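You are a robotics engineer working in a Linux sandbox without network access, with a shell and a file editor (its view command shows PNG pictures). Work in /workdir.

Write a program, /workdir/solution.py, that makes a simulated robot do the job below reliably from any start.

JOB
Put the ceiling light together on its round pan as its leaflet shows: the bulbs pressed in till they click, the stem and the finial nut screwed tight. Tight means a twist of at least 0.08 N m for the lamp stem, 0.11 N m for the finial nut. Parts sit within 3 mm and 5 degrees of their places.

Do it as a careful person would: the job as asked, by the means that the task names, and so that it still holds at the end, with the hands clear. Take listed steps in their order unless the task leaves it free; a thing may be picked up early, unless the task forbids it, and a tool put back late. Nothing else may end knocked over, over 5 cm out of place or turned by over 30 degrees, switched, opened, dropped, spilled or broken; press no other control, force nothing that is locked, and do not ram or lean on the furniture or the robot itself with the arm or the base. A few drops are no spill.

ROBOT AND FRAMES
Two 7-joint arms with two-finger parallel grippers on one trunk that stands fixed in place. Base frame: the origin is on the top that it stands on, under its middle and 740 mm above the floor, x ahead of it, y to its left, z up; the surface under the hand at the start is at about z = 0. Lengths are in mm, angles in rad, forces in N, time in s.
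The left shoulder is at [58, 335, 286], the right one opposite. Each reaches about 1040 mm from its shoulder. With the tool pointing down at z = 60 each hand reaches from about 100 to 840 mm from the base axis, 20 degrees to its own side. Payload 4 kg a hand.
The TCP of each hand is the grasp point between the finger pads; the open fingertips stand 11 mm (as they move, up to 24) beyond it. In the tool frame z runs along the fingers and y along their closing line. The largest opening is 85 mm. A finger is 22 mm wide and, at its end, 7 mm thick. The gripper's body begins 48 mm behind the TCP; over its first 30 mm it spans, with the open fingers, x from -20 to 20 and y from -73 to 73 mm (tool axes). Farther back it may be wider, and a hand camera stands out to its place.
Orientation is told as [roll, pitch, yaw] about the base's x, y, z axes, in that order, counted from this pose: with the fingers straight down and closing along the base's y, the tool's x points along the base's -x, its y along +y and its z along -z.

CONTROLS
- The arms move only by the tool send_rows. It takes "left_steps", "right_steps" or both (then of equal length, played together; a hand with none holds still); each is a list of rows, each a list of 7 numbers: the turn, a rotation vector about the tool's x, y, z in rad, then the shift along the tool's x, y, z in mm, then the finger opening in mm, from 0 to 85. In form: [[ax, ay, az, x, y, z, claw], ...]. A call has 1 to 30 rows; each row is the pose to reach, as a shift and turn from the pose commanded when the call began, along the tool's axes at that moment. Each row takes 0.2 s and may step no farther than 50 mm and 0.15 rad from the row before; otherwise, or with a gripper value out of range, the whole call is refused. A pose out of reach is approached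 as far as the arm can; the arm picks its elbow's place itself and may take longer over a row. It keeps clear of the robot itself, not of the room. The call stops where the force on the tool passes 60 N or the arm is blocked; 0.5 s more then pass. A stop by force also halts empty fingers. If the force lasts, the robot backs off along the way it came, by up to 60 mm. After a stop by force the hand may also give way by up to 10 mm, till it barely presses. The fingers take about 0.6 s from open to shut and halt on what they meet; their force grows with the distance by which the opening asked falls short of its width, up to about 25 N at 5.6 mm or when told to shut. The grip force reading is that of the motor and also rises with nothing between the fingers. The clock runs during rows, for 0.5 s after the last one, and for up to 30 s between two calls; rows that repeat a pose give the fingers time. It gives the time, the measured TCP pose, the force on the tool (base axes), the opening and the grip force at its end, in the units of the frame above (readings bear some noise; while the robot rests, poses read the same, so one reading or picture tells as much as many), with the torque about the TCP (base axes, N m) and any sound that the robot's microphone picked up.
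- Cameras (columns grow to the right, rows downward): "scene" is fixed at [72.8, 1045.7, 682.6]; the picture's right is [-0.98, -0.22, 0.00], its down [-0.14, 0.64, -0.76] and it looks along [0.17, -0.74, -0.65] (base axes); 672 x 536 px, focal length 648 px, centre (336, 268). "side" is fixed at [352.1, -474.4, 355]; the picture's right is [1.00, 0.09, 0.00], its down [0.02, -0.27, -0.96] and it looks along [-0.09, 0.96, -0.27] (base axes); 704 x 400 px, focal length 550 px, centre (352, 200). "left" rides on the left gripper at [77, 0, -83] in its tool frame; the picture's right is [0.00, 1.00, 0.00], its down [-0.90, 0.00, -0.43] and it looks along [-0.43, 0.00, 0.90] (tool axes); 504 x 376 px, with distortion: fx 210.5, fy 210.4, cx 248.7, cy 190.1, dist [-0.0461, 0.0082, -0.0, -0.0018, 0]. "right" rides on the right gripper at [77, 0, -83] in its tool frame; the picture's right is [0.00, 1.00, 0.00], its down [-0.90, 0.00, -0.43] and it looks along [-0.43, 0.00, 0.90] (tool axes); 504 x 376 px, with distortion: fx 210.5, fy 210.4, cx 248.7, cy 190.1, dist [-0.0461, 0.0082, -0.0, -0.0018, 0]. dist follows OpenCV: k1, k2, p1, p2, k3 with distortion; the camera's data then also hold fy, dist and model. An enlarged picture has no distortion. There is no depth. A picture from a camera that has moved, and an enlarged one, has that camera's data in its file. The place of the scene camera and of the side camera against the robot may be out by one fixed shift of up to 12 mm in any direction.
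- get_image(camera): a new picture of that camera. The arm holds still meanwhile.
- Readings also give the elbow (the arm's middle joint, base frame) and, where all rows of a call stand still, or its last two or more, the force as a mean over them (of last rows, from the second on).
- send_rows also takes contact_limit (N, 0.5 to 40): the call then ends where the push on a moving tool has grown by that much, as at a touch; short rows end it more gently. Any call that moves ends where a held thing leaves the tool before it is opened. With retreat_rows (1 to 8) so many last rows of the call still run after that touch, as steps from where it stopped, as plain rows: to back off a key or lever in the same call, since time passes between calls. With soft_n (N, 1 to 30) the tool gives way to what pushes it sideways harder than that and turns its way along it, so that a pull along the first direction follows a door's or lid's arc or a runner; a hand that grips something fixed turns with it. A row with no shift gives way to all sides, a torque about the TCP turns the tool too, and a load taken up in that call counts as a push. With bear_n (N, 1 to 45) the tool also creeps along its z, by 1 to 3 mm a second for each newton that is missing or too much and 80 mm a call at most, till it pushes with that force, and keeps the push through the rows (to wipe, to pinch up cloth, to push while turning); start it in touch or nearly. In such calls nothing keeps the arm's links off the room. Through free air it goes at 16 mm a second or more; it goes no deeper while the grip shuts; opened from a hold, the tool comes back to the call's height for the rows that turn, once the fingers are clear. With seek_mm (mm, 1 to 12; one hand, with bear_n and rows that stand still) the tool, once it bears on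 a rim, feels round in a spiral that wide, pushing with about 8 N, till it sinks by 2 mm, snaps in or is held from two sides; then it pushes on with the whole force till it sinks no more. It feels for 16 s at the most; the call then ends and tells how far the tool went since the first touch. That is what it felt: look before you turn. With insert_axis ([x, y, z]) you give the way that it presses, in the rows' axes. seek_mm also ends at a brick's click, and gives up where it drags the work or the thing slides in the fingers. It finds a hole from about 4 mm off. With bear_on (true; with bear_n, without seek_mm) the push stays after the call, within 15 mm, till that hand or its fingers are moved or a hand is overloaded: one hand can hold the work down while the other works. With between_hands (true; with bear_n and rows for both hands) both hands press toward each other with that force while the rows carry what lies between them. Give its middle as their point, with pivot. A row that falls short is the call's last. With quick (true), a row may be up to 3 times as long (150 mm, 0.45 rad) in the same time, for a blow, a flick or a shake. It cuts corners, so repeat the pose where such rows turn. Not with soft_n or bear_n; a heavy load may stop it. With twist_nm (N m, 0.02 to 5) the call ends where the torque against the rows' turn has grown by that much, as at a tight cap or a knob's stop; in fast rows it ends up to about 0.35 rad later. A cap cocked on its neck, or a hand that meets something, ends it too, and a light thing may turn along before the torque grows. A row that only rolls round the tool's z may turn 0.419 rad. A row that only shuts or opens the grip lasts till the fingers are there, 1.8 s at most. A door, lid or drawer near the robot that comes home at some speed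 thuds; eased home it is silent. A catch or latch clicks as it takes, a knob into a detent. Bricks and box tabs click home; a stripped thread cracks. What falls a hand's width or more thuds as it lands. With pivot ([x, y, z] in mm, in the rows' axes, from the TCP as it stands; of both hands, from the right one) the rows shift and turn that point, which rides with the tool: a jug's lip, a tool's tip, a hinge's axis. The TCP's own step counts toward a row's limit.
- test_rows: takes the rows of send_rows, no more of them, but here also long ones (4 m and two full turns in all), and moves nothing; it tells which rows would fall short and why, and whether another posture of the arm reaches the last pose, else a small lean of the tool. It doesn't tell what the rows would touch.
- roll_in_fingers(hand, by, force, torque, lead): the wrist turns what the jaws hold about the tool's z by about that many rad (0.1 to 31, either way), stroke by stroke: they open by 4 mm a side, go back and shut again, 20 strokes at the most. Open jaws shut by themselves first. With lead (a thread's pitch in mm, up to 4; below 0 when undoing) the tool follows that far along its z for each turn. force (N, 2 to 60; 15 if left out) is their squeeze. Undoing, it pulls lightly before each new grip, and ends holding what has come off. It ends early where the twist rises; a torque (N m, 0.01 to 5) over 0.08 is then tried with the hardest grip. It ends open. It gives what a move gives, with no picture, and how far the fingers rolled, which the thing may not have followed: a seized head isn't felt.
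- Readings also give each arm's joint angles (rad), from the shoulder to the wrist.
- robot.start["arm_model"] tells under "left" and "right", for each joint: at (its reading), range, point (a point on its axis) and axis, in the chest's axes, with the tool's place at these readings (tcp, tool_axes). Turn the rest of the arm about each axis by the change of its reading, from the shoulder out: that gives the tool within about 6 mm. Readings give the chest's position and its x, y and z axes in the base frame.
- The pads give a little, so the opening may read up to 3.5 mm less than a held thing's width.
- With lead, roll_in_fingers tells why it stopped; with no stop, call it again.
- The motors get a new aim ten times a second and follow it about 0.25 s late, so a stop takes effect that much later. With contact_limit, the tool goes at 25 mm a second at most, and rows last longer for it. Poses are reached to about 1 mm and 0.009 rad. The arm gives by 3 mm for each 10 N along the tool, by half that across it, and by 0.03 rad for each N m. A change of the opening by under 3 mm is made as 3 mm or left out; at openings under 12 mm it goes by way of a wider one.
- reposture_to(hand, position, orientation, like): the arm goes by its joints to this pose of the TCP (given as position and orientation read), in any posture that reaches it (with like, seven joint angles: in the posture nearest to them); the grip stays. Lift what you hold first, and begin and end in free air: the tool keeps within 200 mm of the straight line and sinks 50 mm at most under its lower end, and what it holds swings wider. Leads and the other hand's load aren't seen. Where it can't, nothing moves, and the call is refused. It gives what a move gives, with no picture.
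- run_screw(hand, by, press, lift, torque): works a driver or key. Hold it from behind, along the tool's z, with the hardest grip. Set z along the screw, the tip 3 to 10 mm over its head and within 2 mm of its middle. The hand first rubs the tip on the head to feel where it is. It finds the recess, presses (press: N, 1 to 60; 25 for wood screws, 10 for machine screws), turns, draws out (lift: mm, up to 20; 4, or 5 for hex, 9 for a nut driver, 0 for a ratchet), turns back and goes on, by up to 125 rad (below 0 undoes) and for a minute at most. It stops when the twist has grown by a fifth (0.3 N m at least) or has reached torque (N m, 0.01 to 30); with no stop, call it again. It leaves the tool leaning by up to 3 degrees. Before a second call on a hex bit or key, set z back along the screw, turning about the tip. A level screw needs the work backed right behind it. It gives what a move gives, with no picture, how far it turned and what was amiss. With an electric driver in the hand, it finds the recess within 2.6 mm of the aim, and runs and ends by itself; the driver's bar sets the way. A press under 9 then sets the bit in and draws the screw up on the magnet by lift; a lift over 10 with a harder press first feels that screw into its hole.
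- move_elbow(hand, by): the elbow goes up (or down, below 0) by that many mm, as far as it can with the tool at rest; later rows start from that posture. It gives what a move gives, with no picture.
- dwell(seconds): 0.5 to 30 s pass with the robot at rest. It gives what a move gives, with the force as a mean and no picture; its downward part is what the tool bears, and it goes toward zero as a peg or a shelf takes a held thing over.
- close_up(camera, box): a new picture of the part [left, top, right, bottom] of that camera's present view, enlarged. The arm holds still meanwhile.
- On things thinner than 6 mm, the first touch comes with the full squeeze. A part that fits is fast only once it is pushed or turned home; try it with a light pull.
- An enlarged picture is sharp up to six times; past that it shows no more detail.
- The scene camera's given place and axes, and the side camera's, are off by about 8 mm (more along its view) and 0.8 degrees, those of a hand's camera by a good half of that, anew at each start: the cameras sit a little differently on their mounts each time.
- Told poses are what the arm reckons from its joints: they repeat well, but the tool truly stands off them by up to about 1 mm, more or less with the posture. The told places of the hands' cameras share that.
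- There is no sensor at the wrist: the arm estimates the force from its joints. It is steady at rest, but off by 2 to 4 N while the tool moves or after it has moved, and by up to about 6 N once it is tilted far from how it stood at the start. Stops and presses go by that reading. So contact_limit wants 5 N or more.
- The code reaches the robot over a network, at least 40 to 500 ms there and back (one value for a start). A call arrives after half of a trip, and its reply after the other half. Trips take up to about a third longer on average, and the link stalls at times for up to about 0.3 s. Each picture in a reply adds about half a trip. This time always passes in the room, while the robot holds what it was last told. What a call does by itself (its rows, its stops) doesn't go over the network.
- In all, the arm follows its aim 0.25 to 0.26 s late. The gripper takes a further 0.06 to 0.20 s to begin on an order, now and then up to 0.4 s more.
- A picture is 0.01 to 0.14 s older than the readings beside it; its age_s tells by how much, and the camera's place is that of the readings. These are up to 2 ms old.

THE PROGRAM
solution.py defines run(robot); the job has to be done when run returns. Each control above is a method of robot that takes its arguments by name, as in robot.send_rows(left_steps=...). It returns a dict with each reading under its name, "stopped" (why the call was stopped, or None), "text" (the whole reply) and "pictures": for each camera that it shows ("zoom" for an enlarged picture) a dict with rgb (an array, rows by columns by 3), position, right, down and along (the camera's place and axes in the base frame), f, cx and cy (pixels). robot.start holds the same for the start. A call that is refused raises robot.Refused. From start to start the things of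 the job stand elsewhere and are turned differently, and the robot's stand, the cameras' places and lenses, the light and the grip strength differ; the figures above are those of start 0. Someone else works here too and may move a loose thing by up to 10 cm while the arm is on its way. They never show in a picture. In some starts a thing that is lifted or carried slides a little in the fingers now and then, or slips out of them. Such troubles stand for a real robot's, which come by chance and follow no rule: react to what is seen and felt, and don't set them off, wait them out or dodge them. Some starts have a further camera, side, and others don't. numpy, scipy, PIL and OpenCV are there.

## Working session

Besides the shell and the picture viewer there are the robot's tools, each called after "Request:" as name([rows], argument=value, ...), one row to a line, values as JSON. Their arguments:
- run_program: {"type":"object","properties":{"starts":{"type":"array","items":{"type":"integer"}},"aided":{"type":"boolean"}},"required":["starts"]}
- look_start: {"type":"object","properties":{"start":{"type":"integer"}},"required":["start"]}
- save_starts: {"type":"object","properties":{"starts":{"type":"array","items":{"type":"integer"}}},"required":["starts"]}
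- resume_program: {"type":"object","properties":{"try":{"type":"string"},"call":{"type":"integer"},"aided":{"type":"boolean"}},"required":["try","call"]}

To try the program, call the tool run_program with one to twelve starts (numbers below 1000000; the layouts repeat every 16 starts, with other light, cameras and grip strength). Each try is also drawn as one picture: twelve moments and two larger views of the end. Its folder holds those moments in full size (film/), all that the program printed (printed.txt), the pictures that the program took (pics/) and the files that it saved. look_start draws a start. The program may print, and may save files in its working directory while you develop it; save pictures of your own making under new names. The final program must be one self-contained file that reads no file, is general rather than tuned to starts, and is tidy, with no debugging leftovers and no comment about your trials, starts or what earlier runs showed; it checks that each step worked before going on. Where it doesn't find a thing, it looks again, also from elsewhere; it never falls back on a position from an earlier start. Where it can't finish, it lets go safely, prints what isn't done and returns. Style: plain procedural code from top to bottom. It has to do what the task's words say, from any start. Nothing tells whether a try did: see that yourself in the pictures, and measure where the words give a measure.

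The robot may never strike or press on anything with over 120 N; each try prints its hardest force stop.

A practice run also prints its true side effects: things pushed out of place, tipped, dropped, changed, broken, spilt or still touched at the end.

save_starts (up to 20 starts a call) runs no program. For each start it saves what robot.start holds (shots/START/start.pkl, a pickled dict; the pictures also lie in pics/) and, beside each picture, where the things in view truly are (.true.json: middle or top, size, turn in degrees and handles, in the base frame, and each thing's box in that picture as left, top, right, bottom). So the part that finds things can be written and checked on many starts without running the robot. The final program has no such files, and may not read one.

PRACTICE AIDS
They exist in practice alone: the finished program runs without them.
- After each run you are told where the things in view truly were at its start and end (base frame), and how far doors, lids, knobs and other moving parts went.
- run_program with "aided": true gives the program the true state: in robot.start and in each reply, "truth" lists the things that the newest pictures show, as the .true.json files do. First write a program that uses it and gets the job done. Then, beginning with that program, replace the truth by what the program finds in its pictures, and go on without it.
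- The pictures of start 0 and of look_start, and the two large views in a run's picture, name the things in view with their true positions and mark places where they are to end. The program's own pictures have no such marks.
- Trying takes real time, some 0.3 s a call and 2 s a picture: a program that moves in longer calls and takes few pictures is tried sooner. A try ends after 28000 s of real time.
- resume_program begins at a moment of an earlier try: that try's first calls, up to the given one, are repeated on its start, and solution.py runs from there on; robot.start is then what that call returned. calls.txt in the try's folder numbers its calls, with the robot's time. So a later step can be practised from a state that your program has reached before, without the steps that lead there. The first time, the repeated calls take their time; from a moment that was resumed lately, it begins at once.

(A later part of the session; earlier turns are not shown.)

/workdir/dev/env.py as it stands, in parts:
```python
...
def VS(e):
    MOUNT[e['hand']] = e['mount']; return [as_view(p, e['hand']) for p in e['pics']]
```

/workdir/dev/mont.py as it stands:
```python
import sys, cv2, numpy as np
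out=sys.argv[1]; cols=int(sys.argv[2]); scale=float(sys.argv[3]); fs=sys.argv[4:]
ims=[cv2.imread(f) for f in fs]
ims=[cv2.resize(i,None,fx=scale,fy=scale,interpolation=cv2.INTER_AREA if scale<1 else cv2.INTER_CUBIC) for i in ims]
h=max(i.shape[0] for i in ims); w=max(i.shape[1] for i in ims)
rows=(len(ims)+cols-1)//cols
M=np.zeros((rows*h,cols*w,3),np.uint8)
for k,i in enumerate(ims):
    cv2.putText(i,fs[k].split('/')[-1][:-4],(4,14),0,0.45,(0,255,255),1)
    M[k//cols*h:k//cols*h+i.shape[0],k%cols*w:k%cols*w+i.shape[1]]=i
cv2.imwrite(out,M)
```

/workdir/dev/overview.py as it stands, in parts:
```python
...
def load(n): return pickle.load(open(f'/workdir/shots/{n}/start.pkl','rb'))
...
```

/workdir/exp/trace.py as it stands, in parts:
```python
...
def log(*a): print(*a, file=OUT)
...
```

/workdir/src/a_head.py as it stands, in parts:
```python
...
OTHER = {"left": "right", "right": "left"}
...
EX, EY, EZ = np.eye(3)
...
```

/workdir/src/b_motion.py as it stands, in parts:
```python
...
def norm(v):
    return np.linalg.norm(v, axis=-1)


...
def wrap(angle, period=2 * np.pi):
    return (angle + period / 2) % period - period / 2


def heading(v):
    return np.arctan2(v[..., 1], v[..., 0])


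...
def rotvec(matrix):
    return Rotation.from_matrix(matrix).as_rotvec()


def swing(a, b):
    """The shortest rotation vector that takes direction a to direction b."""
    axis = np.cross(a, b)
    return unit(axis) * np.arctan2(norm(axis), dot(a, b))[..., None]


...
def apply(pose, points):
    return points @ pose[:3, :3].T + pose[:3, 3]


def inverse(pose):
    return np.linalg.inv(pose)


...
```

View /workdir/start0/pics/000_scene.png

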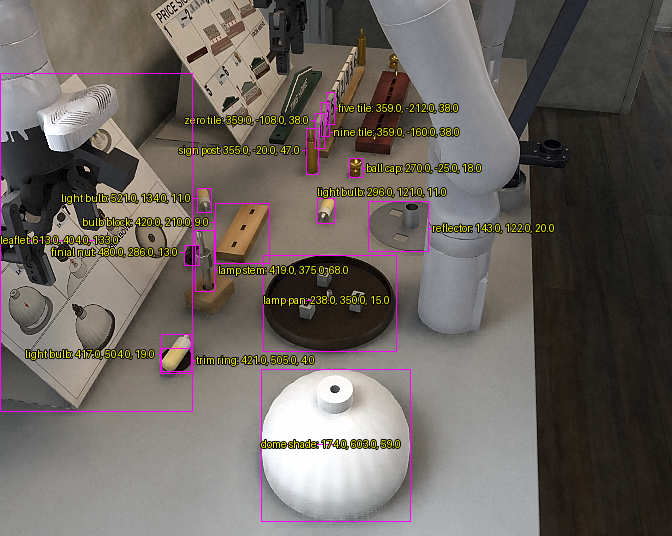

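```bash
cd /workdir && grep -h "snap" runs/02[3-6]*/log.txt | grep -o "contact_limit': [0-9]*" | sort | uniq -c; grep -n -B3 "slipped out" runs/02[1-6]*/log.txt | cut -c1-230 | head -40; grep -h "high" runs/026*/log.txt | tr -d '\n' | sed 's/  *high//g'; echo; grep -h " roll" runs/026_start33/log.txt | cut -c1-420
```

```text
     20 contact_limit': 18
      6 contact_limit': 26
runs/026_start32/log.txt-802-   #712 1360.0 send{'contact_limit': 6} l [479.0, 306.9, 25.8] [0.0, 0.02, 1.67] w30.0 F[0.9, -0.7, 0.6] q3 -0.2 q7 1.3  
runs/026_start32/log.txt-803-   #713 1361.2 send l [478.9, 307.0, 25.9] [0.0, 0.02, 1.67] w22.8 F[1.3, -0.6, 0.9] q3 -0.2 q7 1.3  
runs/026_start32/log.txt-804-   #714 1362.3 send l [478.7, 306.5, 71.0] [-0.0, 0.02, 1.67] w0.0 F[2.0, -0.3, 0.2] q3 -0.2 q7 1.3 stopped in row 1 (left hand): the held thing left the tool; the commanded pose is now the measured on
runs/026_start32/log.txt:805:!! TROUBLE in pick: the finial slipped out of the left hand
--
runs/026_start39/log.txt-75-   #96 163.2 send{'contact_limit': 6} l [267.2, -175.3, 47.2] [0.0, 0.0, 2.24] w35.8 F[-0.1, -0.2, 0.0] q3 -0.4 q7 -0.6  
runs/026_start39/log.txt-76-   #97 164.5 send l [267.3, -175.3, 47.6] [0.0, 0.0, 2.24] w28.5 F[0.1, 0.1, 0.8] q3 -0.4 q7 -0.6  
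runs/026_start39/log.txt-77-   #98 165.3 send l [267.2, -175.3, 92.9] [0.0, 0.0, 2.24] w19.2 F[0.5, 0.6, -0.6] q3 -0.4 q7 -0.6  
runs/026_start39/log.txt:78:!! TROUBLE in pick: the reflector slipped out of the left hand
 0.6 7.0 1.7 1.9 23.4 8.6 2.4 0.1 -0.1 11.0 11.3 1.1 -3.2 0.7 2.6 2.6 1.7 0.6 24.1 23.7 -0.3 10.5 -3.2 0.6 -0.0 1.5 1.8 1.4 0.3 23.9 -0.5 0.1 0.8 0.4 1.6 2.3 1.5 -0.3 0.1 0.7 1.1 0.3 22.5 0.5 1.2 1.5 1.9 1.3 0.7 0.8 1.4 0.4 2.4 2.1 2.3 0.3 -0.4 1.1 0.8 22.1 0.2 10.8 1.2 2.8 1.8 1.1 0.3 1.4 0.6
   #288 639.2 roll r [289.6, 113.8, 102.7] [0.02, 0.0, 1.65] w33.9 F[-0.1, -0.4, -0.9] q3 0.5 q7 -2.3  {'fingers rolled': 12.008, 'strokes': 5}
   #290 679.8 roll r [289.4, 113.4, 101.0] [0.0, -0.0, 2.22] w33.3 F[0.0, -1.7, 1.0] q3 0.4 q7 -1.7 the twist at the wrist rose to the torque asked for {'fingers rolled': 6.667, 'strokes': 4}
   #514 1194.4 roll r [288.6, 114.0, 171.0] [-0.01, -0.01, 1.74] w38.4 F[2.8, -1.0, -0.3] q3 0.5 q7 -2.2  {'fingers rolled': 12.008, 'strokes': 5}
   #516 1254.2 roll r [288.9, 114.2, 168.2] [0.01, 0.0, 2.3] w38.4 F[2.2, -0.2, -0.9] q3 0.3 q7 -1.8  {'fingers rolled': 12.008, 'strokes': 5}
   #518 1296.4 roll r [288.9, 114.2, 166.6] [0.0, 0.01, 2.9] w38.1 F[2.4, -0.7, -0.4] q3 0.2 q7 -1.2 the twist at the wrist rose to the torque asked for {'fingers rolled': 6.283, 'strokes': 5}
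```

```bash
cd /workdir && cat dev/env.py dev/ed.py exp/resume.py; cat dev/plan2.py | head -60
```

```text
import glob, pickle, json, sys, os
import numpy as np
np.set_printoptions(suppress=True, linewidth=200, precision=2)
for _f in sorted(glob.glob('/workdir/src/*.py')): exec(compile(open(_f).read(), _f, 'exec'))
for _h in HANDS: MOUNT[_h] = CAMERA.copy()
def loadlog(run): return {e['name']: e for e in pickle.load(open(f'/workdir/runs/{run}/log.pkl', 'rb'))}
def V(e, mount=None):
    h = e['hand']; m = e['mount'] if mount is None else mount
    MOUNT[h] = m if m.shape == (4, 4) else CAMERA
    return as_view(e['pic'], h)
def overlay(v, outline=None, k=1, col=(255, 0, 0), im=None, gain=1.0):
    if im is None: im = cv2.resize(np.clip(v['colour'] * gain, 0, 255).astype(np.uint8), None, fx=k, fy=k, interpolation=cv2.INTER_CUBIC)
    if outline is not None:
        for u in project(v, outline[:, :3]):
            if np.isfinite(u).all() and abs(u).max() < 5000: cv2.circle(im, tuple(np.round((u + .5) * k - .5).astype(int)), 1, col, -1)
    return im
def sheet(ims, cols, name='a', scale=1):
    h = max(i.shape[0] for i in ims); w = max(i.shape[1] for i in ims); M = np.zeros(((len(ims) + cols - 1) // cols * h, cols * w, 3), np.uint8)
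    for k, i in enumerate(ims): M[k // cols * h:k // cols * h + i.shape[0], k % cols * w:k % cols * w + i.shape[1]] = i
    cv2.imwrite(f'/workdir/view/{name}.png', cv2.resize(M, None, fx=scale, fy=scale, interpolation=cv2.INTER_AREA)[..., ::-1])
def truth_of(n):
    out = {}
    for f in glob.glob(f'/workdir/shots/{n % 16}/pics/*.true.json'):
        for t in json.load(open(f))['things']: out[(t['name'], tuple(t['centre']))] = t
    return list(out.values())
SURVEY = {n % 16: f'019_start{n}' for n in (16, 17, 18, 20, 21, 23)}
SURVEY.update({n % 16: f'020_start{n}' for n in (19, 22, 24, 25, 26, 27, 28, 29, 30, 31)})
def survey_of(n): return [V(e) for k, e in loadlog(SURVEY[n]).items() if k[0] == 's']
def P(pose): return np.round(pose[:3, 3], 2).tolist(), np.round(np.degrees(rotvec(pose[:3, :3])), 2).tolist()
def PO(p, r): return frame(vec(*p), turn(np.radians(r)))
def unroll(v, pose, h0, h1, R, k=10, gain=1.0, gamma=1.0):
    """picture in (h, signed silhouette radius) coordinates"""
    eye = apply(inverse(pose), v['camera'][:3, 3]); a = heading(eye)
    hh, rr = np.meshgrid(np.arange(h0, h1, 1 / k), np.arange(-R, R, 1 / k))
    ang = a + np.sign(rr) * np.arccos(np.clip(abs(rr) / norm(eye[:2]), 0, 1))
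    pts = np.stack([abs(rr) * np.cos(ang), abs(rr) * np.sin(ang), hh], -1)
    im = np.ascontiguousarray((255 * np.clip(sample(v['colour'], project(v, apply(pose, pts))) * gain / 255, 0, 1) ** gamma).astype(np.uint8))
    for h in range(int(np.ceil(h0 / 5) * 5), int(h1), 5):
        cv2.putText(im, str(h), (int((h - h0) * k) - 6, 12), 0, .35, (255, 255, 0), 1)
        for r in range(-int(R // 5 * 5), int(R), 5): cv2.circle(im, (int((h - h0) * k), int((r + R) * k)), 1, (255, 0, 0), -1)
    return im
def fits_of(run): return {e['name'][:8]: e for e in pickle.load(open(f'/workdir/runs/{run}/log.pkl', 'rb'))['fits']}
def VS(e):
    MOUNT[e['hand']] = e['mount']; return [as_view(p, e['hand']) for p in e['pics']]
def sub(p, *pairs):
    p = '/workdir/' + p; s = open(p).read()
    for a, b in zip(pairs[::2], pairs[1::2]):
        assert a in s, (p, a); s = s.replace(a, b)
    open(p, 'w').write(s)
def between(p, a, b, new):
    p = '/workdir/' + p; s = open(p).read(); i = s.index(a); j = s.index(b, i) if b else len(s)
    open(p, 'w').write(s[:i] + new + s[j:])


def restore(robot, run_name, call):
    S = pickle.load(open(f'/workdir/runs/{run_name}/log.pkl', 'rb'))['states'][call]
    take_readings(robot.start); CALLS[0] = call
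    for k, v in S.items():
        g = globals()[k]
        if isinstance(g, dict): g.clear(); g.update(v)
        else: g[:] = v
exec(open('/workdir/dev/env.py').read())
import time
for n in map(int, sys.argv[1:]):
    r, l = pickle.load(open(f'/tmp/world{n}.pkl', 'rb')); ROOM.update(r); LOOSE[:] = l; FITTED[:] = []; s = ''; t0 = time.time()
    for kind in ['reflector'] + ['bulb'] * 3 + ['stem', 'dome', 'ring', 'finial']:
        for k in range(4):
            plans = []
            for t in LOOSE:
                if t['kind'] == kind:
                    try: plans.append((plan(t), t))
                    except Trouble: pass
            if not plans: s += f' {kind} NONE'; break
            (h, tool, w, spot, c), t = min(plans, key=lambda p: p[0][4])
            s += f" {kind[:3]}:{h[0]}{norm(lean_and_twist(h, tool)[0]):.1f}/{c:.1f}" + "E" * int(w > 50)
            if spot is None: LOOSE[:] = [o for o in LOOSE if o is not t]; break
            t['pose'] = spot; s += f'>({spot[0,3]:.0f},{spot[1,3]:.0f})'
        g, e, _ = upright_grips(kind); hh = OTHER[h] if is_lying(t['pose']) else h
        FITTED.append((kind, seats(kind)[seat_costs(hh, kind, g, heights_without()).min(1).argmin()]))
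    print(n, round(time.time() - t0), s, flush=True)
```

```bash
cd /workdir && for f in runs/02[3-6]*/log.txt; do grep -B3 -A1 "contact_limit': 26" $f | cut -c1-200 | sed "s|^|${f:5:11} |" ; done; for s in 32 33 34 35 38 39 42; do grep -iE "hardest|force stop" runs/026_start$s/*.txt | head -2; done; ls runs/026_start33 | grep -v "^f[0-9]"; cat runs/026_start33/printed.txt
```

```text
023_start36    #186 374.0 send{'contact_limit': 6} r [298.9, 456.1, 82.2] [0.02, 0.4, -1.55] w20.8 F[0.9, -1.5, 0.8] q3 0.1 q7 0.5 stopped in row 8 (right hand): touch 
023_start36    high 0.9
023_start36    #187 375.4 send{'contact_limit': 18} r [299.1, 456.3, 81.9] [0.01, 0.4, -1.55] w20.8 F[-0.3, -5.9, 9.6] q3 0.1 q7 0.5  
023_start36    #188 376.8 send{'contact_limit': 26} r [298.8, 456.3, 80.9] [0.02, 0.41, -1.55] w20.8 F[-3.0, -14.4, 18.1] q3 0.1 q7 0.5  {'heard': 'snap'}
023_start36    #189 379.0 send r [298.9, 456.0, 80.7] [0.01, 0.41, -1.55] w29.1 F[0.0, -1.2, -0.5] q3 0.1 q7 0.5  
023_start36 --
023_start36    #230 472.0 send{'contact_limit': 6} r [236.5, 485.3, 79.8] [-0.03, -0.62, 1.85] w20.8 F[0.8, -2.9, -1.3] q3 0.3 q7 -2.1 stopped in row 8 (right hand): touch 
023_start36    high -0.2
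023_start36    #231 473.4 send{'contact_limit': 18} r [236.6, 485.4, 79.4] [-0.03, -0.62, 1.85] w20.8 F[-0.2, -7.5, 7.3] q3 0.3 q7 -2.1  
023_start36    #232 474.8 send{'contact_limit': 26} r [236.2, 486.4, 78.1] [-0.03, -0.64, 1.85] w20.8 F[-1.1, -12.4, 16.2] q3 0.3 q7 -2.0  {'heard': 'snap'}
023_start36    #233 477.0 send r [236.6, 485.9, 77.8] [-0.02, -0.64, 1.85] w29.1 F[0.6, -2.4, -0.5] q3 0.3 q7 -2.0  
026_start32    #235 405.1 send{'contact_limit': 6} r [255.7, 311.0, 79.0] [0.0, -0.01, -3.01] w20.8 F[-0.6, 0.8, 0.4] q3 -0.0 q7 -1.1 stopped in row 8 (right hand): touch 
026_start32    high 1.9
026_start32    #236 406.3 send{'contact_limit': 18} r [255.8, 311.2, 78.7] [0.0, -0.01, -3.01] w20.8 F[-2.3, -4.0, 12.4] q3 -0.0 q7 -1.1  
026_start32    #237 407.4 send{'contact_limit': 26} r [255.3, 311.2, 77.7] [0.0, -0.0, -3.01] w20.8 F[-4.5, -9.5, 24.3] q3 -0.0 q7 -1.1  {'heard': 'snap'}
026_start32    #238 409.0 send r [255.2, 311.0, 77.6] [0.0, -0.01, -3.01] w29.6 F[-1.1, 0.9, 1.1] q3 -0.0 q7 -1.1  
026_start32 --
026_start32    #576 1045.5 send{'contact_limit': 6} r [193.8, 355.3, 83.2] [0.0, 0.12, -1.51] w20.4 F[1.6, 1.4, 0.3] q3 0.0 q7 0.3 stopped in row 7 (right hand): touch 
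026_start32    high 2.4
026_start32    #577 1046.6 send{'contact_limit': 18} r [194.0, 355.7, 82.9] [0.0, 0.11, -1.51] w20.4 F[0.3, -3.6, 11.7] q3 0.0 q7 0.3  
026_start32    #578 1047.8 send{'contact_limit': 26} r [194.1, 356.0, 81.4] [0.0, 0.12, -1.51] w20.4 F[-0.6, -9.1, 22.7] q3 0.0 q7 0.3  {'heard': 'snap'}
026_start32    #579 1049.4 send r [194.1, 355.5, 81.4] [0.0, 0.12, -1.51] w29.6 F[0.8, 1.8, 1.2] q3 0.0 q7 0.3  
026_start39    #353 614.7 send{'contact_limit': 6} r [243.4, 140.1, 81.4] [0.01, -0.0, -2.66] w20.8 F[-2.2, -1.2, 1.0] q3 -0.2 q7 -0.9 stopped in row 8 (right hand): touch 
026_start39    high 2.3
026_start39    #354 615.9 send{'contact_limit': 18} r [243.5, 140.5, 81.1] [0.01, -0.0, -2.66] w20.8 F[-2.5, -4.3, 16.5] q3 -0.2 q7 -0.9  
026_start39    #355 617.1 send{'contact_limit': 26} r [243.6, 140.2, 80.1] [0.0, 0.0, -2.66] w20.8 F[-5.9, -11.7, 33.3] q3 -0.2 q7 -0.9  {'heard': 'snap'}
026_start39    #356 619.2 send r [243.5, 139.5, 80.2] [0.0, 0.0, -2.66] w29.4 F[-2.5, -1.0, 0.6] q3 -0.2 q7 -0.9  
026_start42    #259 465.1 send{'contact_limit': 6} r [256.4, 440.7, 85.2] [-0.0, 0.39, -2.16] w20.5 F[0.2, -0.8, 1.2] q3 -0.4 q7 -0.6 stopped in row 8 (right hand): touch 
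026_start42    high 2.8
026_start42    #260 466.4 send{'contact_limit': 18} r [256.5, 441.0, 85.0] [-0.0, 0.39, -2.16] w20.5 F[-0.9, -5.6, 10.8] q3 -0.4 q7 -0.6  
026_start42    #261 467.6 send{'contact_limit': 26} r [257.2, 441.2, 83.8] [-0.0, 0.4, -2.16] w20.5 F[-2.2, -9.8, 18.6] q3 -0.4 q7 -0.6  {'heard': 'snap'}
026_start42    #262 470.0 send r [256.7, 440.4, 83.8] [-0.0, 0.41, -2.16] w29.2 F[0.4, -0.1, 0.3] q3 -0.4 q7 -0.6  
calls.txt
film
film.png
log.pkl
log.txt
pics
printed.txt
solution.py
reflector [0.2 0.8 0.6]
bulb [0.2 0.2 0.4]
bulb [0.  0.  0.9]
bulb [-0.3  0.1  0.4]
stem [-0.2  0.1  0.6]
the dome didn't go down into its place
the dome didn't go down into its place
dome [-0.2  0.5 -1.2]
the ring didn't go down into its place
ring [-0.7 -1.1 -3.7]
the finial isn't where it was
finial [-0.6  2.5  0.5]
```

```bash
cd /workdir && cat > dev/bulb1.py <<'E'
exec(open('/workdir/dev/env.py').read())
import re
for run in sorted(glob.glob('/workdir/runs/02[36]_start*')):
    if not os.path.exists(run + '/log.pkl') or run.endswith('026_start37'): continue
    F = {e['name']: e for e in pickle.load(open(run + '/log.pkl', 'rb'))['fits']}
    L = open(run + '/log.txt').read().split('\n'); last = []; s = ''
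    for i, l in enumerate(L):
        m = re.search(r'fit (f\S+sight_load) share (\S+)', l)
        if m: last.append(F[m.group(1)])
        if l.strip().startswith('rel') and last:
            e = last[int(np.argmax([last[0]['share'], last[1]['share'] - .02, last[2]['share'] - .06]))]; last = []
            kinds = [v['kind'] for v in e['load'].values()]
            if kinds[0] != 'bulb': s = ''; continue
            v = VS(e)[0]; eye = apply(inverse(e['pose']), v['camera'][:3, 3]); own = e['hand'] in e['load']
            h = e['hand'] if own else OTHER[e['hand']]
            rel = inverse(e['tools'][h]) @ e['pose']
            if eye[2] < 0: s += f" {e['name'][:4]}{'g' if own else 'v'} az{np.degrees(wrap(heading(eye), np.pi)):.0f} sh{e['share']:.2f} d{np.degrees(wrap(rotvec(e['load'][h]['pose'][:3,:3].T @ rel[:3,:3])[2], np.pi)):.1f}"
            else: s += f" own sh{e['share']:.2f} lean{np.degrees(np.arccos(-rel[2,2])):.0f} {h[0]} y{rel[1,3]:.1f}"
        if l.strip().startswith('high') and s: print(run[-11:], s, l.strip()); s = ''
E
python3 dev/bulb1.py
```

```text
023_start36  f125g az-8 sh0.74 d-80.1 f136v az-8 sh0.87 d-0.9 own sh0.89 lean1 l y0.8 high 2.0
023_start36  f164g az-4 sh0.71 d-88.7 f174v az-3 sh0.82 d-0.3 own sh0.94 lean23 r y0.1 high 0.9
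023_start36  f210g az12 sh0.75 d75.0 f221v az12 sh0.85 d1.5 own sh0.78 lean36 r y1.0 high -0.2
023_start39  f121g az-26 sh0.81 d-66.3 f132v az-25 sh0.85 d0.1 own sh0.85 lean3 l y0.5 f150v az16 sh0.87 d-2.2 own sh0.90 lean3 l y0.4 high 1.5
023_start39  f181g az20 sh0.74 d67.7 f191v az21 sh0.86 d0.1 own sh0.93 lean3 l y0.9 f209v az58 sh0.86 d0.7 own sh0.94 lean3 l y0.2 f229v az56 sh0.82 d2.7 own sh0.94 lean3 l y0.2 f247v az56 sh0.87 d2.4 own sh0.91 lean3 l y-0.1 f341g az-87 sh0.74 d-5.7 f351v az-84 sh0.81 d-1.3 own sh0.89 lean2 l y0.2 high 0.9
026_start32  f129g az-21 sh0.75 d-71.6 f140v az-19 sh0.75 d-1.0 own sh0.85 lean7 l y-0.2 high 7.0
026_start32  f163v az53 sh0.78 d5.9 own sh0.95 lean7 l y-0.0 high 1.7
026_start32  f214g az15 sh0.72 d76.4 f225v az13 sh0.79 d1.6 own sh0.87 lean1 r y-0.2 high 1.9
026_start32  f366g az-9 sh0.79 d-80.0 f377v az-9 sh0.86 d-0.4 f402v az69 sh0.73 d80.1 own sh0.71 lean11 r y0.7 high 23.4
026_start32  f428v az4 sh0.53 d69.4 f531g az-86 sh0.84 d-3.0 f542v az90 sh0.76 d4.3 own sh0.89 lean6 r y-0.5 high 8.6
026_start32  f566v az60 sh0.86 d1.2 own sh0.87 lean7 r y-0.7 high 2.4
026_start33  f128g az-13 sh0.72 d-74.9 f139v az-13 sh0.65 d0.0 own sh0.77 lean1 r y0.3 high 2.6
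026_start33  f187g az45 sh0.76 d47.9 f198v az43 sh0.69 d1.2 own sh0.81 lean1 r y-0.2 high 2.6
026_start33  f242g az-84 sh0.82 d-3.6 f253v az-85 sh0.75 d0.0 own sh0.80 lean0 r y-0.3 high 1.7
026_start34  f135g az-19 sh0.70 d-72.7 f147v az-18 sh0.82 d0.0 own sh0.88 lean1 l y0.6 high 1.5
026_start34  f178g az-20 sh0.80 d-72.0 f189v az-19 sh0.80 d-0.6 own sh0.95 lean0 l y0.3 high 1.8
026_start34  f220g az-18 sh0.70 d-73.9 f231v az-17 sh0.81 d-0.2 own sh0.93 lean1 l y0.4 high 1.4
026_start35  f126g az0 sh0.78 d89.2 f139v az0 sh0.81 d-0.2 own sh0.91 lean1 r y-0.2 high 1.6
026_start35  f191g az8 sh0.70 d80.1 f202v az9 sh0.81 d-0.2 own sh0.84 lean1 r y-0.4 high 2.3
026_start35  f247g az11 sh0.68 d81.3 f258v az10 sh0.79 d0.4 own sh0.98 lean0 l y-0.5 high 1.5
026_start38  f156g az-11 sh0.74 d-78.9 f168v az-11 sh0.84 d0.2 own sh0.91 lean1 l y-0.3 high 1.2
026_start38  f201g az6 sh0.75 d84.1 f212v az7 sh0.83 d-0.3 own sh0.87 lean1 l y-0.3 high 1.5
026_start38  f264g az-12 sh0.68 d-77.9 f275v az-11 sh0.79 d-0.3 own sh0.95 lean0 l y0.1 high 1.9
026_start39  f212g az-28 sh0.76 d-64.6 f224v az-27 sh0.80 d0.4 own sh0.91 lean0 l y0.4 high 2.4
026_start39  f257g az20 sh0.81 d67.9 f268v az20 sh0.84 d0.7 own sh0.82 lean2 l y0.4 high 2.1
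026_start39  f330g az31 sh0.73 d59.6 f341v az30 sh0.81 d0.6 own sh0.82 lean0 r y0.9 high 2.3
026_start42  f149g az2 sh0.76 d88.8 f161v az2 sh0.75 d-0.2 own sh0.89 lean2 l y0.8 high 10.8
026_start42  f185v az36 sh0.77 d11.0 own sh0.90 lean2 l y0.7 high 1.2
026_start42  f215g az-21 sh0.71 d-70.0 f226v az-21 sh0.81 d0.2 f249v az15 sh0.85 d-1.0 own sh0.96 lean23 r y0.1 high 2.8
026_start42  f304g az-11 sh0.72 d-78.2 f315v az-10 sh0.80 d-0.9 own sh0.95 lean16 l y0.6 high 1.8
```

```bash
cd /workdir && sed -n 160,226p runs/026_start42/log.txt | cut -c1-170 | grep -E "fit|rel|high|contact"; cd runs/026_start42 && python3 ../../dev/mont.py ../../view/a.png 3 0.62 $(ls f161*jpg | head -1) $(ls f169*jpg f170*jpg | head -2) $(ls f185*jpg | head -2) $(ls f18[6-9]*jpg f19*jpg | sed -n 3p); ls f16*jpg f17*jpg f18*jpg f19*jpg
```

```text
      fit f155_026_hand_over share 0.80 [380.7, -1.9, 214.3] [-35.1, -35.8, -86.0] moved [1.3, 1.2, 1.3]
   #157 267.8 send{'contact_limit': 6} l [379.9, 38.8, 254.7] [0.79, 0.01, 3.13] w35.6 F[-0.1, 0.3, 0.3] q3 -0.1 q7 0.5  
      fit f161_027_sight_load share 0.48 [379.9, -16.0, 217.3] [-34.6, -36.5, -87.3] moved [-0.8, -14.2, 3.1]
      fit f161_028_sight_load share 0.75 [378.8, -4.0, 212.9] [-35.1, -36.0, -86.0] moved [-0.3, 2.6, -0.8]
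      fit f161_029_sight_load share 0.75 [378.8, -4.0, 212.9] [-35.1, -36.0, -86.0] moved [-0.3, 2.6, -0.8]
      rel [0.1, 0.1, 57.9] [-127.2, -127.3, 0.2] tilt 0.1
== fit_load ['left'] after call 164
      fit f168_030_sight_lamp share 0.68 [223.3, 467.3, 0.1] [-0.0, 0.0, 175.4] moved [0.2, -0.1, 0.2]
      fit f169_031_sight_lamp share 0.44 [223.2, 467.2, 0.0] [-0.0, 0.0, 175.3] moved [-0.1, -0.1, -0.1]
      fit f170_032_sight_load share 0.89 [226.0, 506.5, 58.5] [1.2, -0.2, -4.8] moved [-0.1, -1.8, -1.8]
      fit f170_033_sight_load share 0.89 [226.0, 506.5, 58.5] [1.1, -0.2, -4.8] moved [-0.0, -0.3, -1.0]
      fit f170_034_sight_load share 0.89 [226.0, 506.5, 58.4] [1.3, -0.2, -4.8] moved [0.0, 0.1, -2.7]
      rel [-1.7, 0.1, 59.7] [-126.4, -126.5, 2.0] tilt 1.6
   #172 291.7 send{'contact_limit': 6} l [226.6, 514.5, 89.3] [-0.0, -0.03, -1.64] w20.9 F[-0.6, -1.9, 0.9] q3 0.4 q7 -0.3 stopped in row 4 (left hand): touch 
   high 10.8
!! TROUBLE in fit_load: the bulb didn't go down into its place
== fit_load ['left'] after call 178
      fit f185_035_sight_load share 0.77 [378.3, -4.1, 214.1] [-26.5, -46.1, -117.5] moved [-1.7, 0.1, -0.4]
      fit f185_036_sight_load share 0.78 [378.3, -4.0, 214.0] [-26.4, -46.0, -117.5] moved [-0.3, -2.4, 1.0]
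      fit f185_037_sight_load share 0.78 [378.3, -4.0, 214.0] [-26.4, -46.0, -117.5] moved [0.1, -1.3, 0.7]
      rel [-3.3, 0.7, 59.7] [138.5, 114.4, 0.2] tilt 2.0
      fit f192_038_sight_lamp share 0.68 [223.5, 467.3, 0.2] [-0.0, 0.0, 175.5] moved [-0.7, 0.1, 0.2]
      fit f193_039_sight_lamp share 0.51 [223.3, 467.1, -0.1] [-0.0, 0.0, 175.3] moved [-0.2, -0.2, -0.3]
      fit f194_040_sight_load share 0.90 [226.8, 511.4, 61.3] [2.0, -0.6, -4.9] moved [-0.2, 1.6, -0.4]
      fit f194_041_sight_load share 0.92 [226.8, 511.4, 61.3] [2.0, -0.6, -4.9] moved [-0.9, -0.6, -2.7]
      fit f194_042_sight_load share 0.92 [226.8, 511.4, 61.2] [2.1, -0.6, -4.9] moved [-0.8, -0.3, -4.3]
      rel [-1.8, 0.1, 60.0] [-138.0, -113.9, 2.5] tilt 2.2
   #196 340.3 send{'contact_limit': 6} l [227.8, 513.5, 79.8] [-0.0, -0.03, -1.84] w20.9 F[-0.8, 0.4, -0.2] q3 0.3 q7 -0.1 stopped in row 8 (left hand): touch 
   high 1.2
   #197 341.7 send{'contact_limit': 18} l [227.2, 513.2, 78.4] [-0.0, -0.03, -1.84] w20.9 F[-1.3, 0.0, -1.7] q3 0.3 q7 -0.1 stopped in row 3 (left hand): touch {'heard': 
      fit f200_043_sight_lamp share 0.77 [223.5, 467.5, 0.3] [-0.0, 0.0, 175.3] moved [0.2, 0.4, 0.4]
      fit f201_044_sight_lamp share 0.45 [223.3, 467.1, 0.0] [-0.0, 0.0, 175.2] moved [-0.2, -0.3, -0.3]
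      fit f202_045_sight_part share 0.86 [226.7, 509.8, 19.3] [-0.0, -0.0, -4.8] moved [-0.3, -0.3, 0.4]
f161_027_sight_load.jpg
f161_028_sight_load.jpg
f161_029_sight_load.jpg
f168_030_sight_lamp.jpg
f169_031_sight_lamp.jpg
f170_032_sight_load.jpg
f170_033_sight_load.jpg
f170_034_sight_load.jpg
f185_035_sight_load.jpg
f185_036_sight_load.jpg
f185_037_sight_load.jpg
f192_038_sight_lamp.jpg
f193_039_sight_lamp.jpg
f194_040_sight_load.jpg
f194_041_sight_load.jpg
f194_042_sight_load.jpgls: cannot access 'f18[6-9]*jpg': No such file or directory
```

View /workdir/view/a.png

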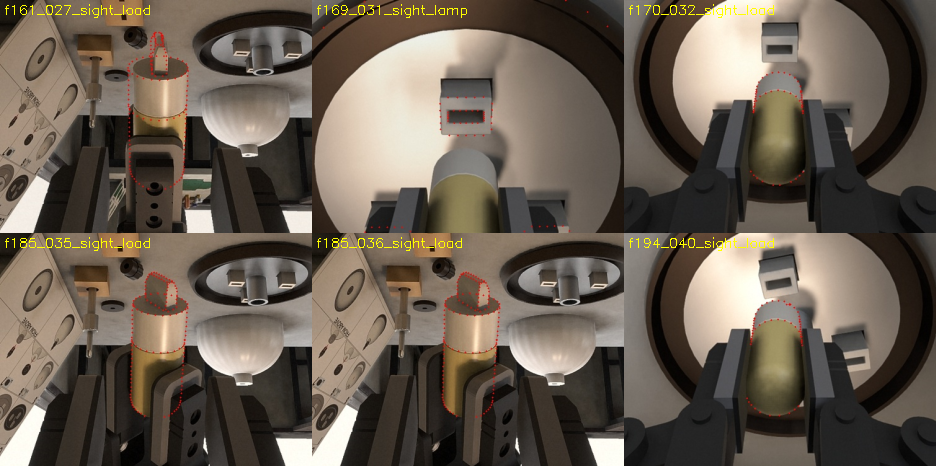

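```bash
cd /workdir/runs/026_start32 && python3 ../../dev/mont.py ../../view/a.png 3 0.7 $(ls f377*jpg | head -1) $(ls f402*jpg | head -2) $(ls f410*jpg | head -1) $(ls f428*jpg | head -2)
```

```text
(no output)
```

View /workdir/view/a.png

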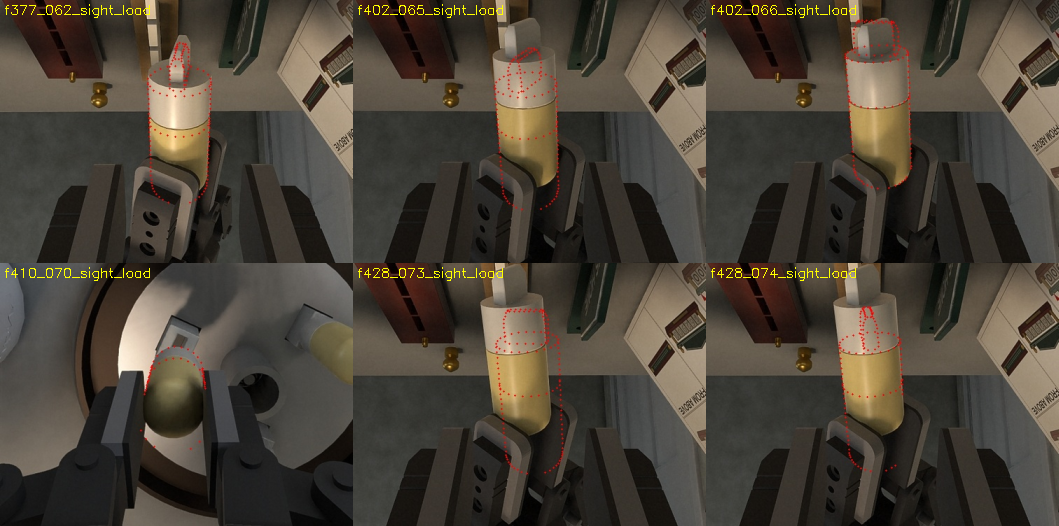

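```bash
cd /workdir && cat > dev/slide1.py <<'E'
exec(open('/workdir/dev/env.py').read())
import re
for run in sorted(glob.glob('/workdir/runs/' + sys.argv[1] + '_start*')):
    if not os.path.exists(run + '/log.pkl') or run.endswith('026_start37'): continue
    F = {e['name']: e for e in pickle.load(open(run + '/log.pkl', 'rb'))['fits']}
    L = open(run + '/log.txt').read().split('\n'); last = []; s = ''
    for i, l in enumerate(L):
        m = re.search(r'fit (f\S+sight_load) share (\S+)', l)
        if m: last.append(F[m.group(1)])
        if l.strip().startswith('rel') and last:
            e = last[int(np.argmax([last[0]['share'], last[1]['share'] - .02, last[2]['share'] - .06]))]; last = []
            own = e['hand'] in e['load']; h = e['hand'] if own else OTHER[e['hand']]
            rel = inverse(e['tools'][h]) @ e['pose']; b = e['load'][h]['pose']; k = e['load'][h]['kind']
            pad = apply(inverse(b), 12 * EZ); d = apply(rel, pad) - 12 * EZ; t = np.degrees(swing(b[:3, 2], rel[:3, 2]))
            if norm(d) > 2.5 or norm(t) > 2 or e['share'] < .55: s += f"\n    {e['name'][:4]} {k} {'own' if own else 'viewer'} sh{e['share']:.2f} d{np.round(d,1)} tilt{np.round(t,1)}"
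    print(run[-11:], s)
E
python3 dev/slide1.py "02[36]"
```

```text
023_start33 
    f119 bulb own sh0.76 d[-1.2 -2.7  4.5] tilt[ 0.   0.2 -0. ]
    f138 bulb own sh0.90 d[-3.9  0.7  1. ] tilt[-0.4  2.3  0. ]
    f149 bulb viewer sh0.80 d[ 2.3  0.5 -0.7] tilt[ 0.1 -3.   0. ]
    f156 bulb own sh0.85 d[-3.3 -0.1  0.3] tilt[-0.2  2.9 -0. ]
023_start34 
    f126 bulb own sh0.68 d[-0.3 -3.3  4.2] tilt[-0.  -0.1  0.1]
    f137 bulb viewer sh0.83 d[-2.1 -0.6  2.1] tilt[0.  0.6 0. ]
    f146 bulb own sh0.84 d[-1.1  0.6  1. ] tilt[-0.1  2.8  0. ]
    f160 bulb viewer sh0.84 d[ 0.7  0.1 -0.6] tilt[-0. -3.  0.]
    f167 bulb own sh0.88 d[-0.7  0.2  1.2] tilt[-0.1  2.9 -0. ]
    f179 bulb viewer sh0.81 d[ 1.1  0.4 -0.8] tilt[-0.  -2.9  0. ]
    f186 bulb own sh0.85 d[-1.5 -0.8  1.6] tilt[-0.1  3.1 -0. ]
    f198 bulb viewer sh0.80 d[ 1.  -0.1 -1. ] tilt[ 0.  -3.1 -0. ]
    f205 bulb own sh0.86 d[-0.6 -0.1  0.4] tilt[-0.1  2.8  0. ]
    f293 bulb own sh0.68 d[-0.  -3.5  4.4] tilt[ 0.   0.  -0.2]
    f305 bulb viewer sh0.86 d[-1.3 -0.8  2.6] tilt[-0.   1.1  0. ]
    f312 bulb own sh0.88 d[-2.2  1.   1. ] tilt[-0.1  2.7  0. ]
    f324 bulb viewer sh0.84 d[ 0.6 -0.1 -0.4] tilt[-0. -3.  0.]
    f331 bulb own sh0.89 d[-0.3 -0.1  1. ] tilt[-0.2  2.8 -0. ]
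023_start35 
    f118 bulb own sh0.68 d[-0.3 -2.7  2.8] tilt[-0.  -0.   0.1]
    f128 bulb viewer sh0.89 d[-2.6 -0.2  1.8] tilt[ 0.3  2.  -0. ]
    f135 bulb own sh0.84 d[-2.5 -0.1  1.2] tilt[0.3 2.6 0. ]
    f146 bulb viewer sh0.83 d[ 2.5 -0.1 -0.6] tilt[-0.3 -2.8 -0. ]
    f153 bulb own sh0.88 d[-3.  -0.3  0.2] tilt[0.1 2.6 0. ]
    f164 bulb viewer sh0.82 d[ 2.3 -0.1 -0.5] tilt[-0.  -2.6 -0. ]
    f171 bulb own sh0.86 d[-2.9 -0.4  0.3] tilt[-0.   2.5  0. ]
    f184 bulb viewer sh0.83 d[ 2.2 -0.3 -0.6] tilt[-0.1 -2.6 -0. ]
    f191 bulb own sh0.87 d[-2.5 -0.5  0.4] tilt[0.1 2.3 0. ]
    f280 bulb own sh0.76 d[-0.7 -1.5  6.5] tilt[-0.  -0.1  0. ]
    f297 bulb own sh0.76 d[-2.3  0.1  1.3] tilt[ 0.3  3.1 -0. ]
    f309 bulb viewer sh0.83 d[ 2.2 -0.4 -0.8] tilt[-0.1 -3.1 -0. ]
023_start36 
    f125 bulb own sh0.74 d[-1.3 -3.7  5.2] tilt[0.  0.  0.2]
    f136 bulb viewer sh0.87 d[-0.3  0.6  3. ] tilt[-0.2 -0.2 -0. ]
    f164 bulb own sh0.71 d[-0.1 -3.4  3.1] tilt[-0.  -0.   0.3]
    f210 bulb own sh0.75 d[-0.5 -3.2  3.5] tilt[0.  0.1 0.4]
    f228 bulb own sh0.78 d[ 2.4 -0.2  1. ] tilt[ 0.   2.1 -0.1]
    f469 finial viewer sh0.67 d[-1.3  1.7  1.5] tilt[-0.  -0.7  0. ]
    f476 finial own sh0.34 d[ 0.5  0.5 -2.6] tilt[ 0.1 -0.1  0. ]
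023_start39 
    f121 bulb own sh0.81 d[ 0.4 -2.9  4. ] tilt[0.  0.1 0.7]
    f139 bulb own sh0.85 d[-2.6 -0.4  0.3] tilt[-0.1  2.3  0. ]
    f150 bulb viewer sh0.87 d[2.8 0.3 3.9] tilt[-0.  -1.8 -0. ]
    f157 bulb own sh0.90 d[-2.5  0.1 -1. ] tilt[-0.1  1.6  0. ]
    f181 bulb own sh0.74 d[ 0.2 -3.3  2.5] tilt[0.  0.5 0.3]
    f198 bulb own sh0.93 d[-3.5  0.4  1. ] tilt[-0.1  2.7 -0. ]
    f209 bulb viewer sh0.86 d[ 3.1 -0.  -0.4] tilt[-0.  -2.7  0. ]
    f216 bulb own sh0.94 d[-4.1  0.  -0.1] tilt[ 0.   2.7 -0. ]
    f229 bulb viewer sh0.82 d[ 3.1  0.  -0.6] tilt[ 0.1 -2.9 -0. ]
    f236 bulb own sh0.94 d[-3.4  0.1  0.2] tilt[0.1 2.8 0. ]
    f247 bulb viewer sh0.87 d[ 3.4 -0.3  1.5] tilt[-0.2 -2.6 -0. ]
    f254 bulb own sh0.91 d[-3.7 -0.1 -0.1] tilt[-0.   2.5  0. ]
    f400 bulb own sh0.72 d[-1.8 -3.3  2.1] tilt[0.  0.1 0. ]
    f410 bulb viewer sh0.88 d[-3.5 -0.4  0.4] tilt[-0.  -0.9  0. ]
    f417 bulb own sh0.89 d[-0.9  0.8  0.5] tilt[-0.3  2.3 -0. ]
    f430 bulb viewer sh0.83 d[ 1.4 -1.1 -1.2] tilt[ 0.  -2.6  0. ]
    f437 bulb own sh0.87 d[-1.5  0.8  4.4] tilt[-0.1  2.2 -0. ]
    f448 bulb viewer sh0.87 d[ 1.8 -0.8  0.3] tilt[ 0.2 -2.2  0. ]
    f455 bulb own sh0.83 d[-1.9  1.3  0.8] tilt[-0.1  2.5 -0. ]
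023_start40 
    f121 bulb own sh0.66 d[-0.3 -2.8  3.2] tilt[0.  0.1 0. ]
    f131 bulb viewer sh0.80 d[-2.1  0.3  3.1] tilt[-0.   1.5  0. ]
    f138 bulb own sh0.91 d[-1.6 -0.5  2.8] tilt[-0.   2.7 -0. ]
    f149 bulb viewer sh0.77 d[ 1.7 -0.5 -1.2] tilt[ 0.  -2.7  0. ]
    f156 bulb own sh0.87 d[-2.4  0.2  1.8] tilt[-0.   2.4 -0. ]
026_start32 
    f129 bulb own sh0.75 d[-1.  -3.   3.5] tilt[-0.  -0.1 -1. ]
    f214 bulb own sh0.72 d[-0.4 -3.3  1.8] tilt[-0.  -0.1 -0.1]
    f366 bulb own sh0.79 d[ 2.9 -3.5  4.5] tilt[0.  6.7 0. ]
    f377 bulb viewer sh0.86 d[-0.5 -0.5  4.2] tilt[ 0.  -0.1  0. ]
    f402 bulb viewer sh0.73 d[-1.8 -1.6  9.6] tilt[-0.2 -4.3 -0. ]
    f428 bulb viewer sh0.53 d[-1.2 -0.3  0.6] tilt[ 0.7 -3.8  0.2]
    f566 bulb viewer sh0.86 d[ 0.  -0.4  3.1] tilt[ 0.1 -1.3  0. ]
    f574 bulb own sh0.87 d[-3.  -0.5  5.5] tilt[0.4 0.5 0. ]
026_start33 
    f128 bulb own sh0.72 d[-0.8 -3.   3.8] tilt[-0.  -0.3 -0.2]
    f391 ring own sh0.93 d[-0.1 -0.7 -0.1] tilt[-1.3 -7.   0. ]
026_start34 
    f135 bulb own sh0.70 d[-0.8 -3.1  3.4] tilt[0.  0.1 0.3]
    f178 bulb own sh0.80 d[-3.1 -3.   4.7] tilt[0.  2.4 0. ]
    f189 bulb viewer sh0.80 d[-2.2 -0.7  1.3] tilt[ 0.  -0.2  0. ]
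    f220 bulb own sh0.70 d[-2.  -3.1  4.3] tilt[-0.  -0.3 -0.3]
    f231 bulb viewer sh0.81 d[-2.6 -1.1  1.2] tilt[-0.3 -0.1 -0. ]
    f369 finial viewer sh0.63 d[-1.8  0.5  1.9] tilt[0.5 0.1 0. ]
026_start35 
    f126 bulb own sh0.78 d[-0.9 -2.7  3.5] tilt[-0.  -0.3  0.1]
    f149 bulb own sh0.91 d[-2.6 -0.1  1.1] tilt[0.  0.9 0. ]
    f191 bulb own sh0.70 d[ 0.5 -2.9  2.9] tilt[-0.  -0.1 -0.7]
    f247 bulb own sh0.68 d[-0.8 -2.8  4. ] tilt[0.  0.3 0.6]
    f373 finial viewer sh0.56 d[-0.9  2.5  1.5] tilt[ 0.5 -0.3 -0. ]
026_start38 
    f156 bulb own sh0.74 d[ 0.5 -2.2  2.9] tilt[ 0.   1.  -0.1]
    f168 bulb viewer sh0.84 d[-2.2  0.3  1.5] tilt[-0.5 -0.  -0. ]
    f176 bulb own sh0.91 d[-2.  -0.6  1.8] tilt[-0.3  0.8 -0. ]
    f201 bulb own sh0.75 d[ 0.5 -2.3  2.8] tilt[ 0.   0.3 -0.1]
    f264 bulb own sh0.68 d[ 0.2 -2.   4. ] tilt[ 0.   0.9 -0.2]
026_start39 
    f212 bulb own sh0.76 d[-1.  -3.   4.5] tilt[0.  0.7 0.1]
    f257 bulb own sh0.81 d[ 0.2 -2.9  2.6] tilt[0.  0.2 0.5]
    f330 bulb own sh0.73 d[ 2.2 -2.9  2.1] tilt[ 0.   1.6 -0. ]
    f442 finial own sh0.87 d[-0.9 -0.2 -0.6] tilt[ 0.   3.  -0.1]
    f453 finial viewer sh0.69 d[-2.4 -1.   0.4] tilt[-0.5  0.3 -0. ]
026_start42 
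    f106 reflector own sh0.92 d[ 3.   0.9 10.4] tilt[ 0.7 -0.8 -0.2]
    f149 bulb own sh0.76 d[-0.2 -2.8  5. ] tilt[0.  0.1 0.2]
    f161 bulb viewer sh0.75 d[-2.   0.2  1.6] tilt[0.2 0.2 0. ]
    f170 bulb own sh0.89 d[-3.1  0.7  1.8] tilt[-0.   1.5 -0. ]
    f194 bulb own sh0.90 d[-0.2 -0.1  0. ] tilt[-0.   2.1 -0. ]
    f215 bulb own sh0.71 d[-0.4 -2.5  3.7] tilt[-0.  -0.3 -0.3]
    f249 bulb viewer sh0.85 d[-2.1 -0.4  3.5] tilt[-0.1  1.7 -0.1]
    f257 bulb own sh0.96 d[-1.2  0.   2.6] tilt[-0.1 -0.2 -0. ]
    f304 bulb own sh0.72 d[-0.2 -2.6  4.2] tilt[0.  1.  0.1]
    f328 bulb own sh0.95 d[-0.7  0.5  4.2] tilt[-0.1  1.8  0. ]
```

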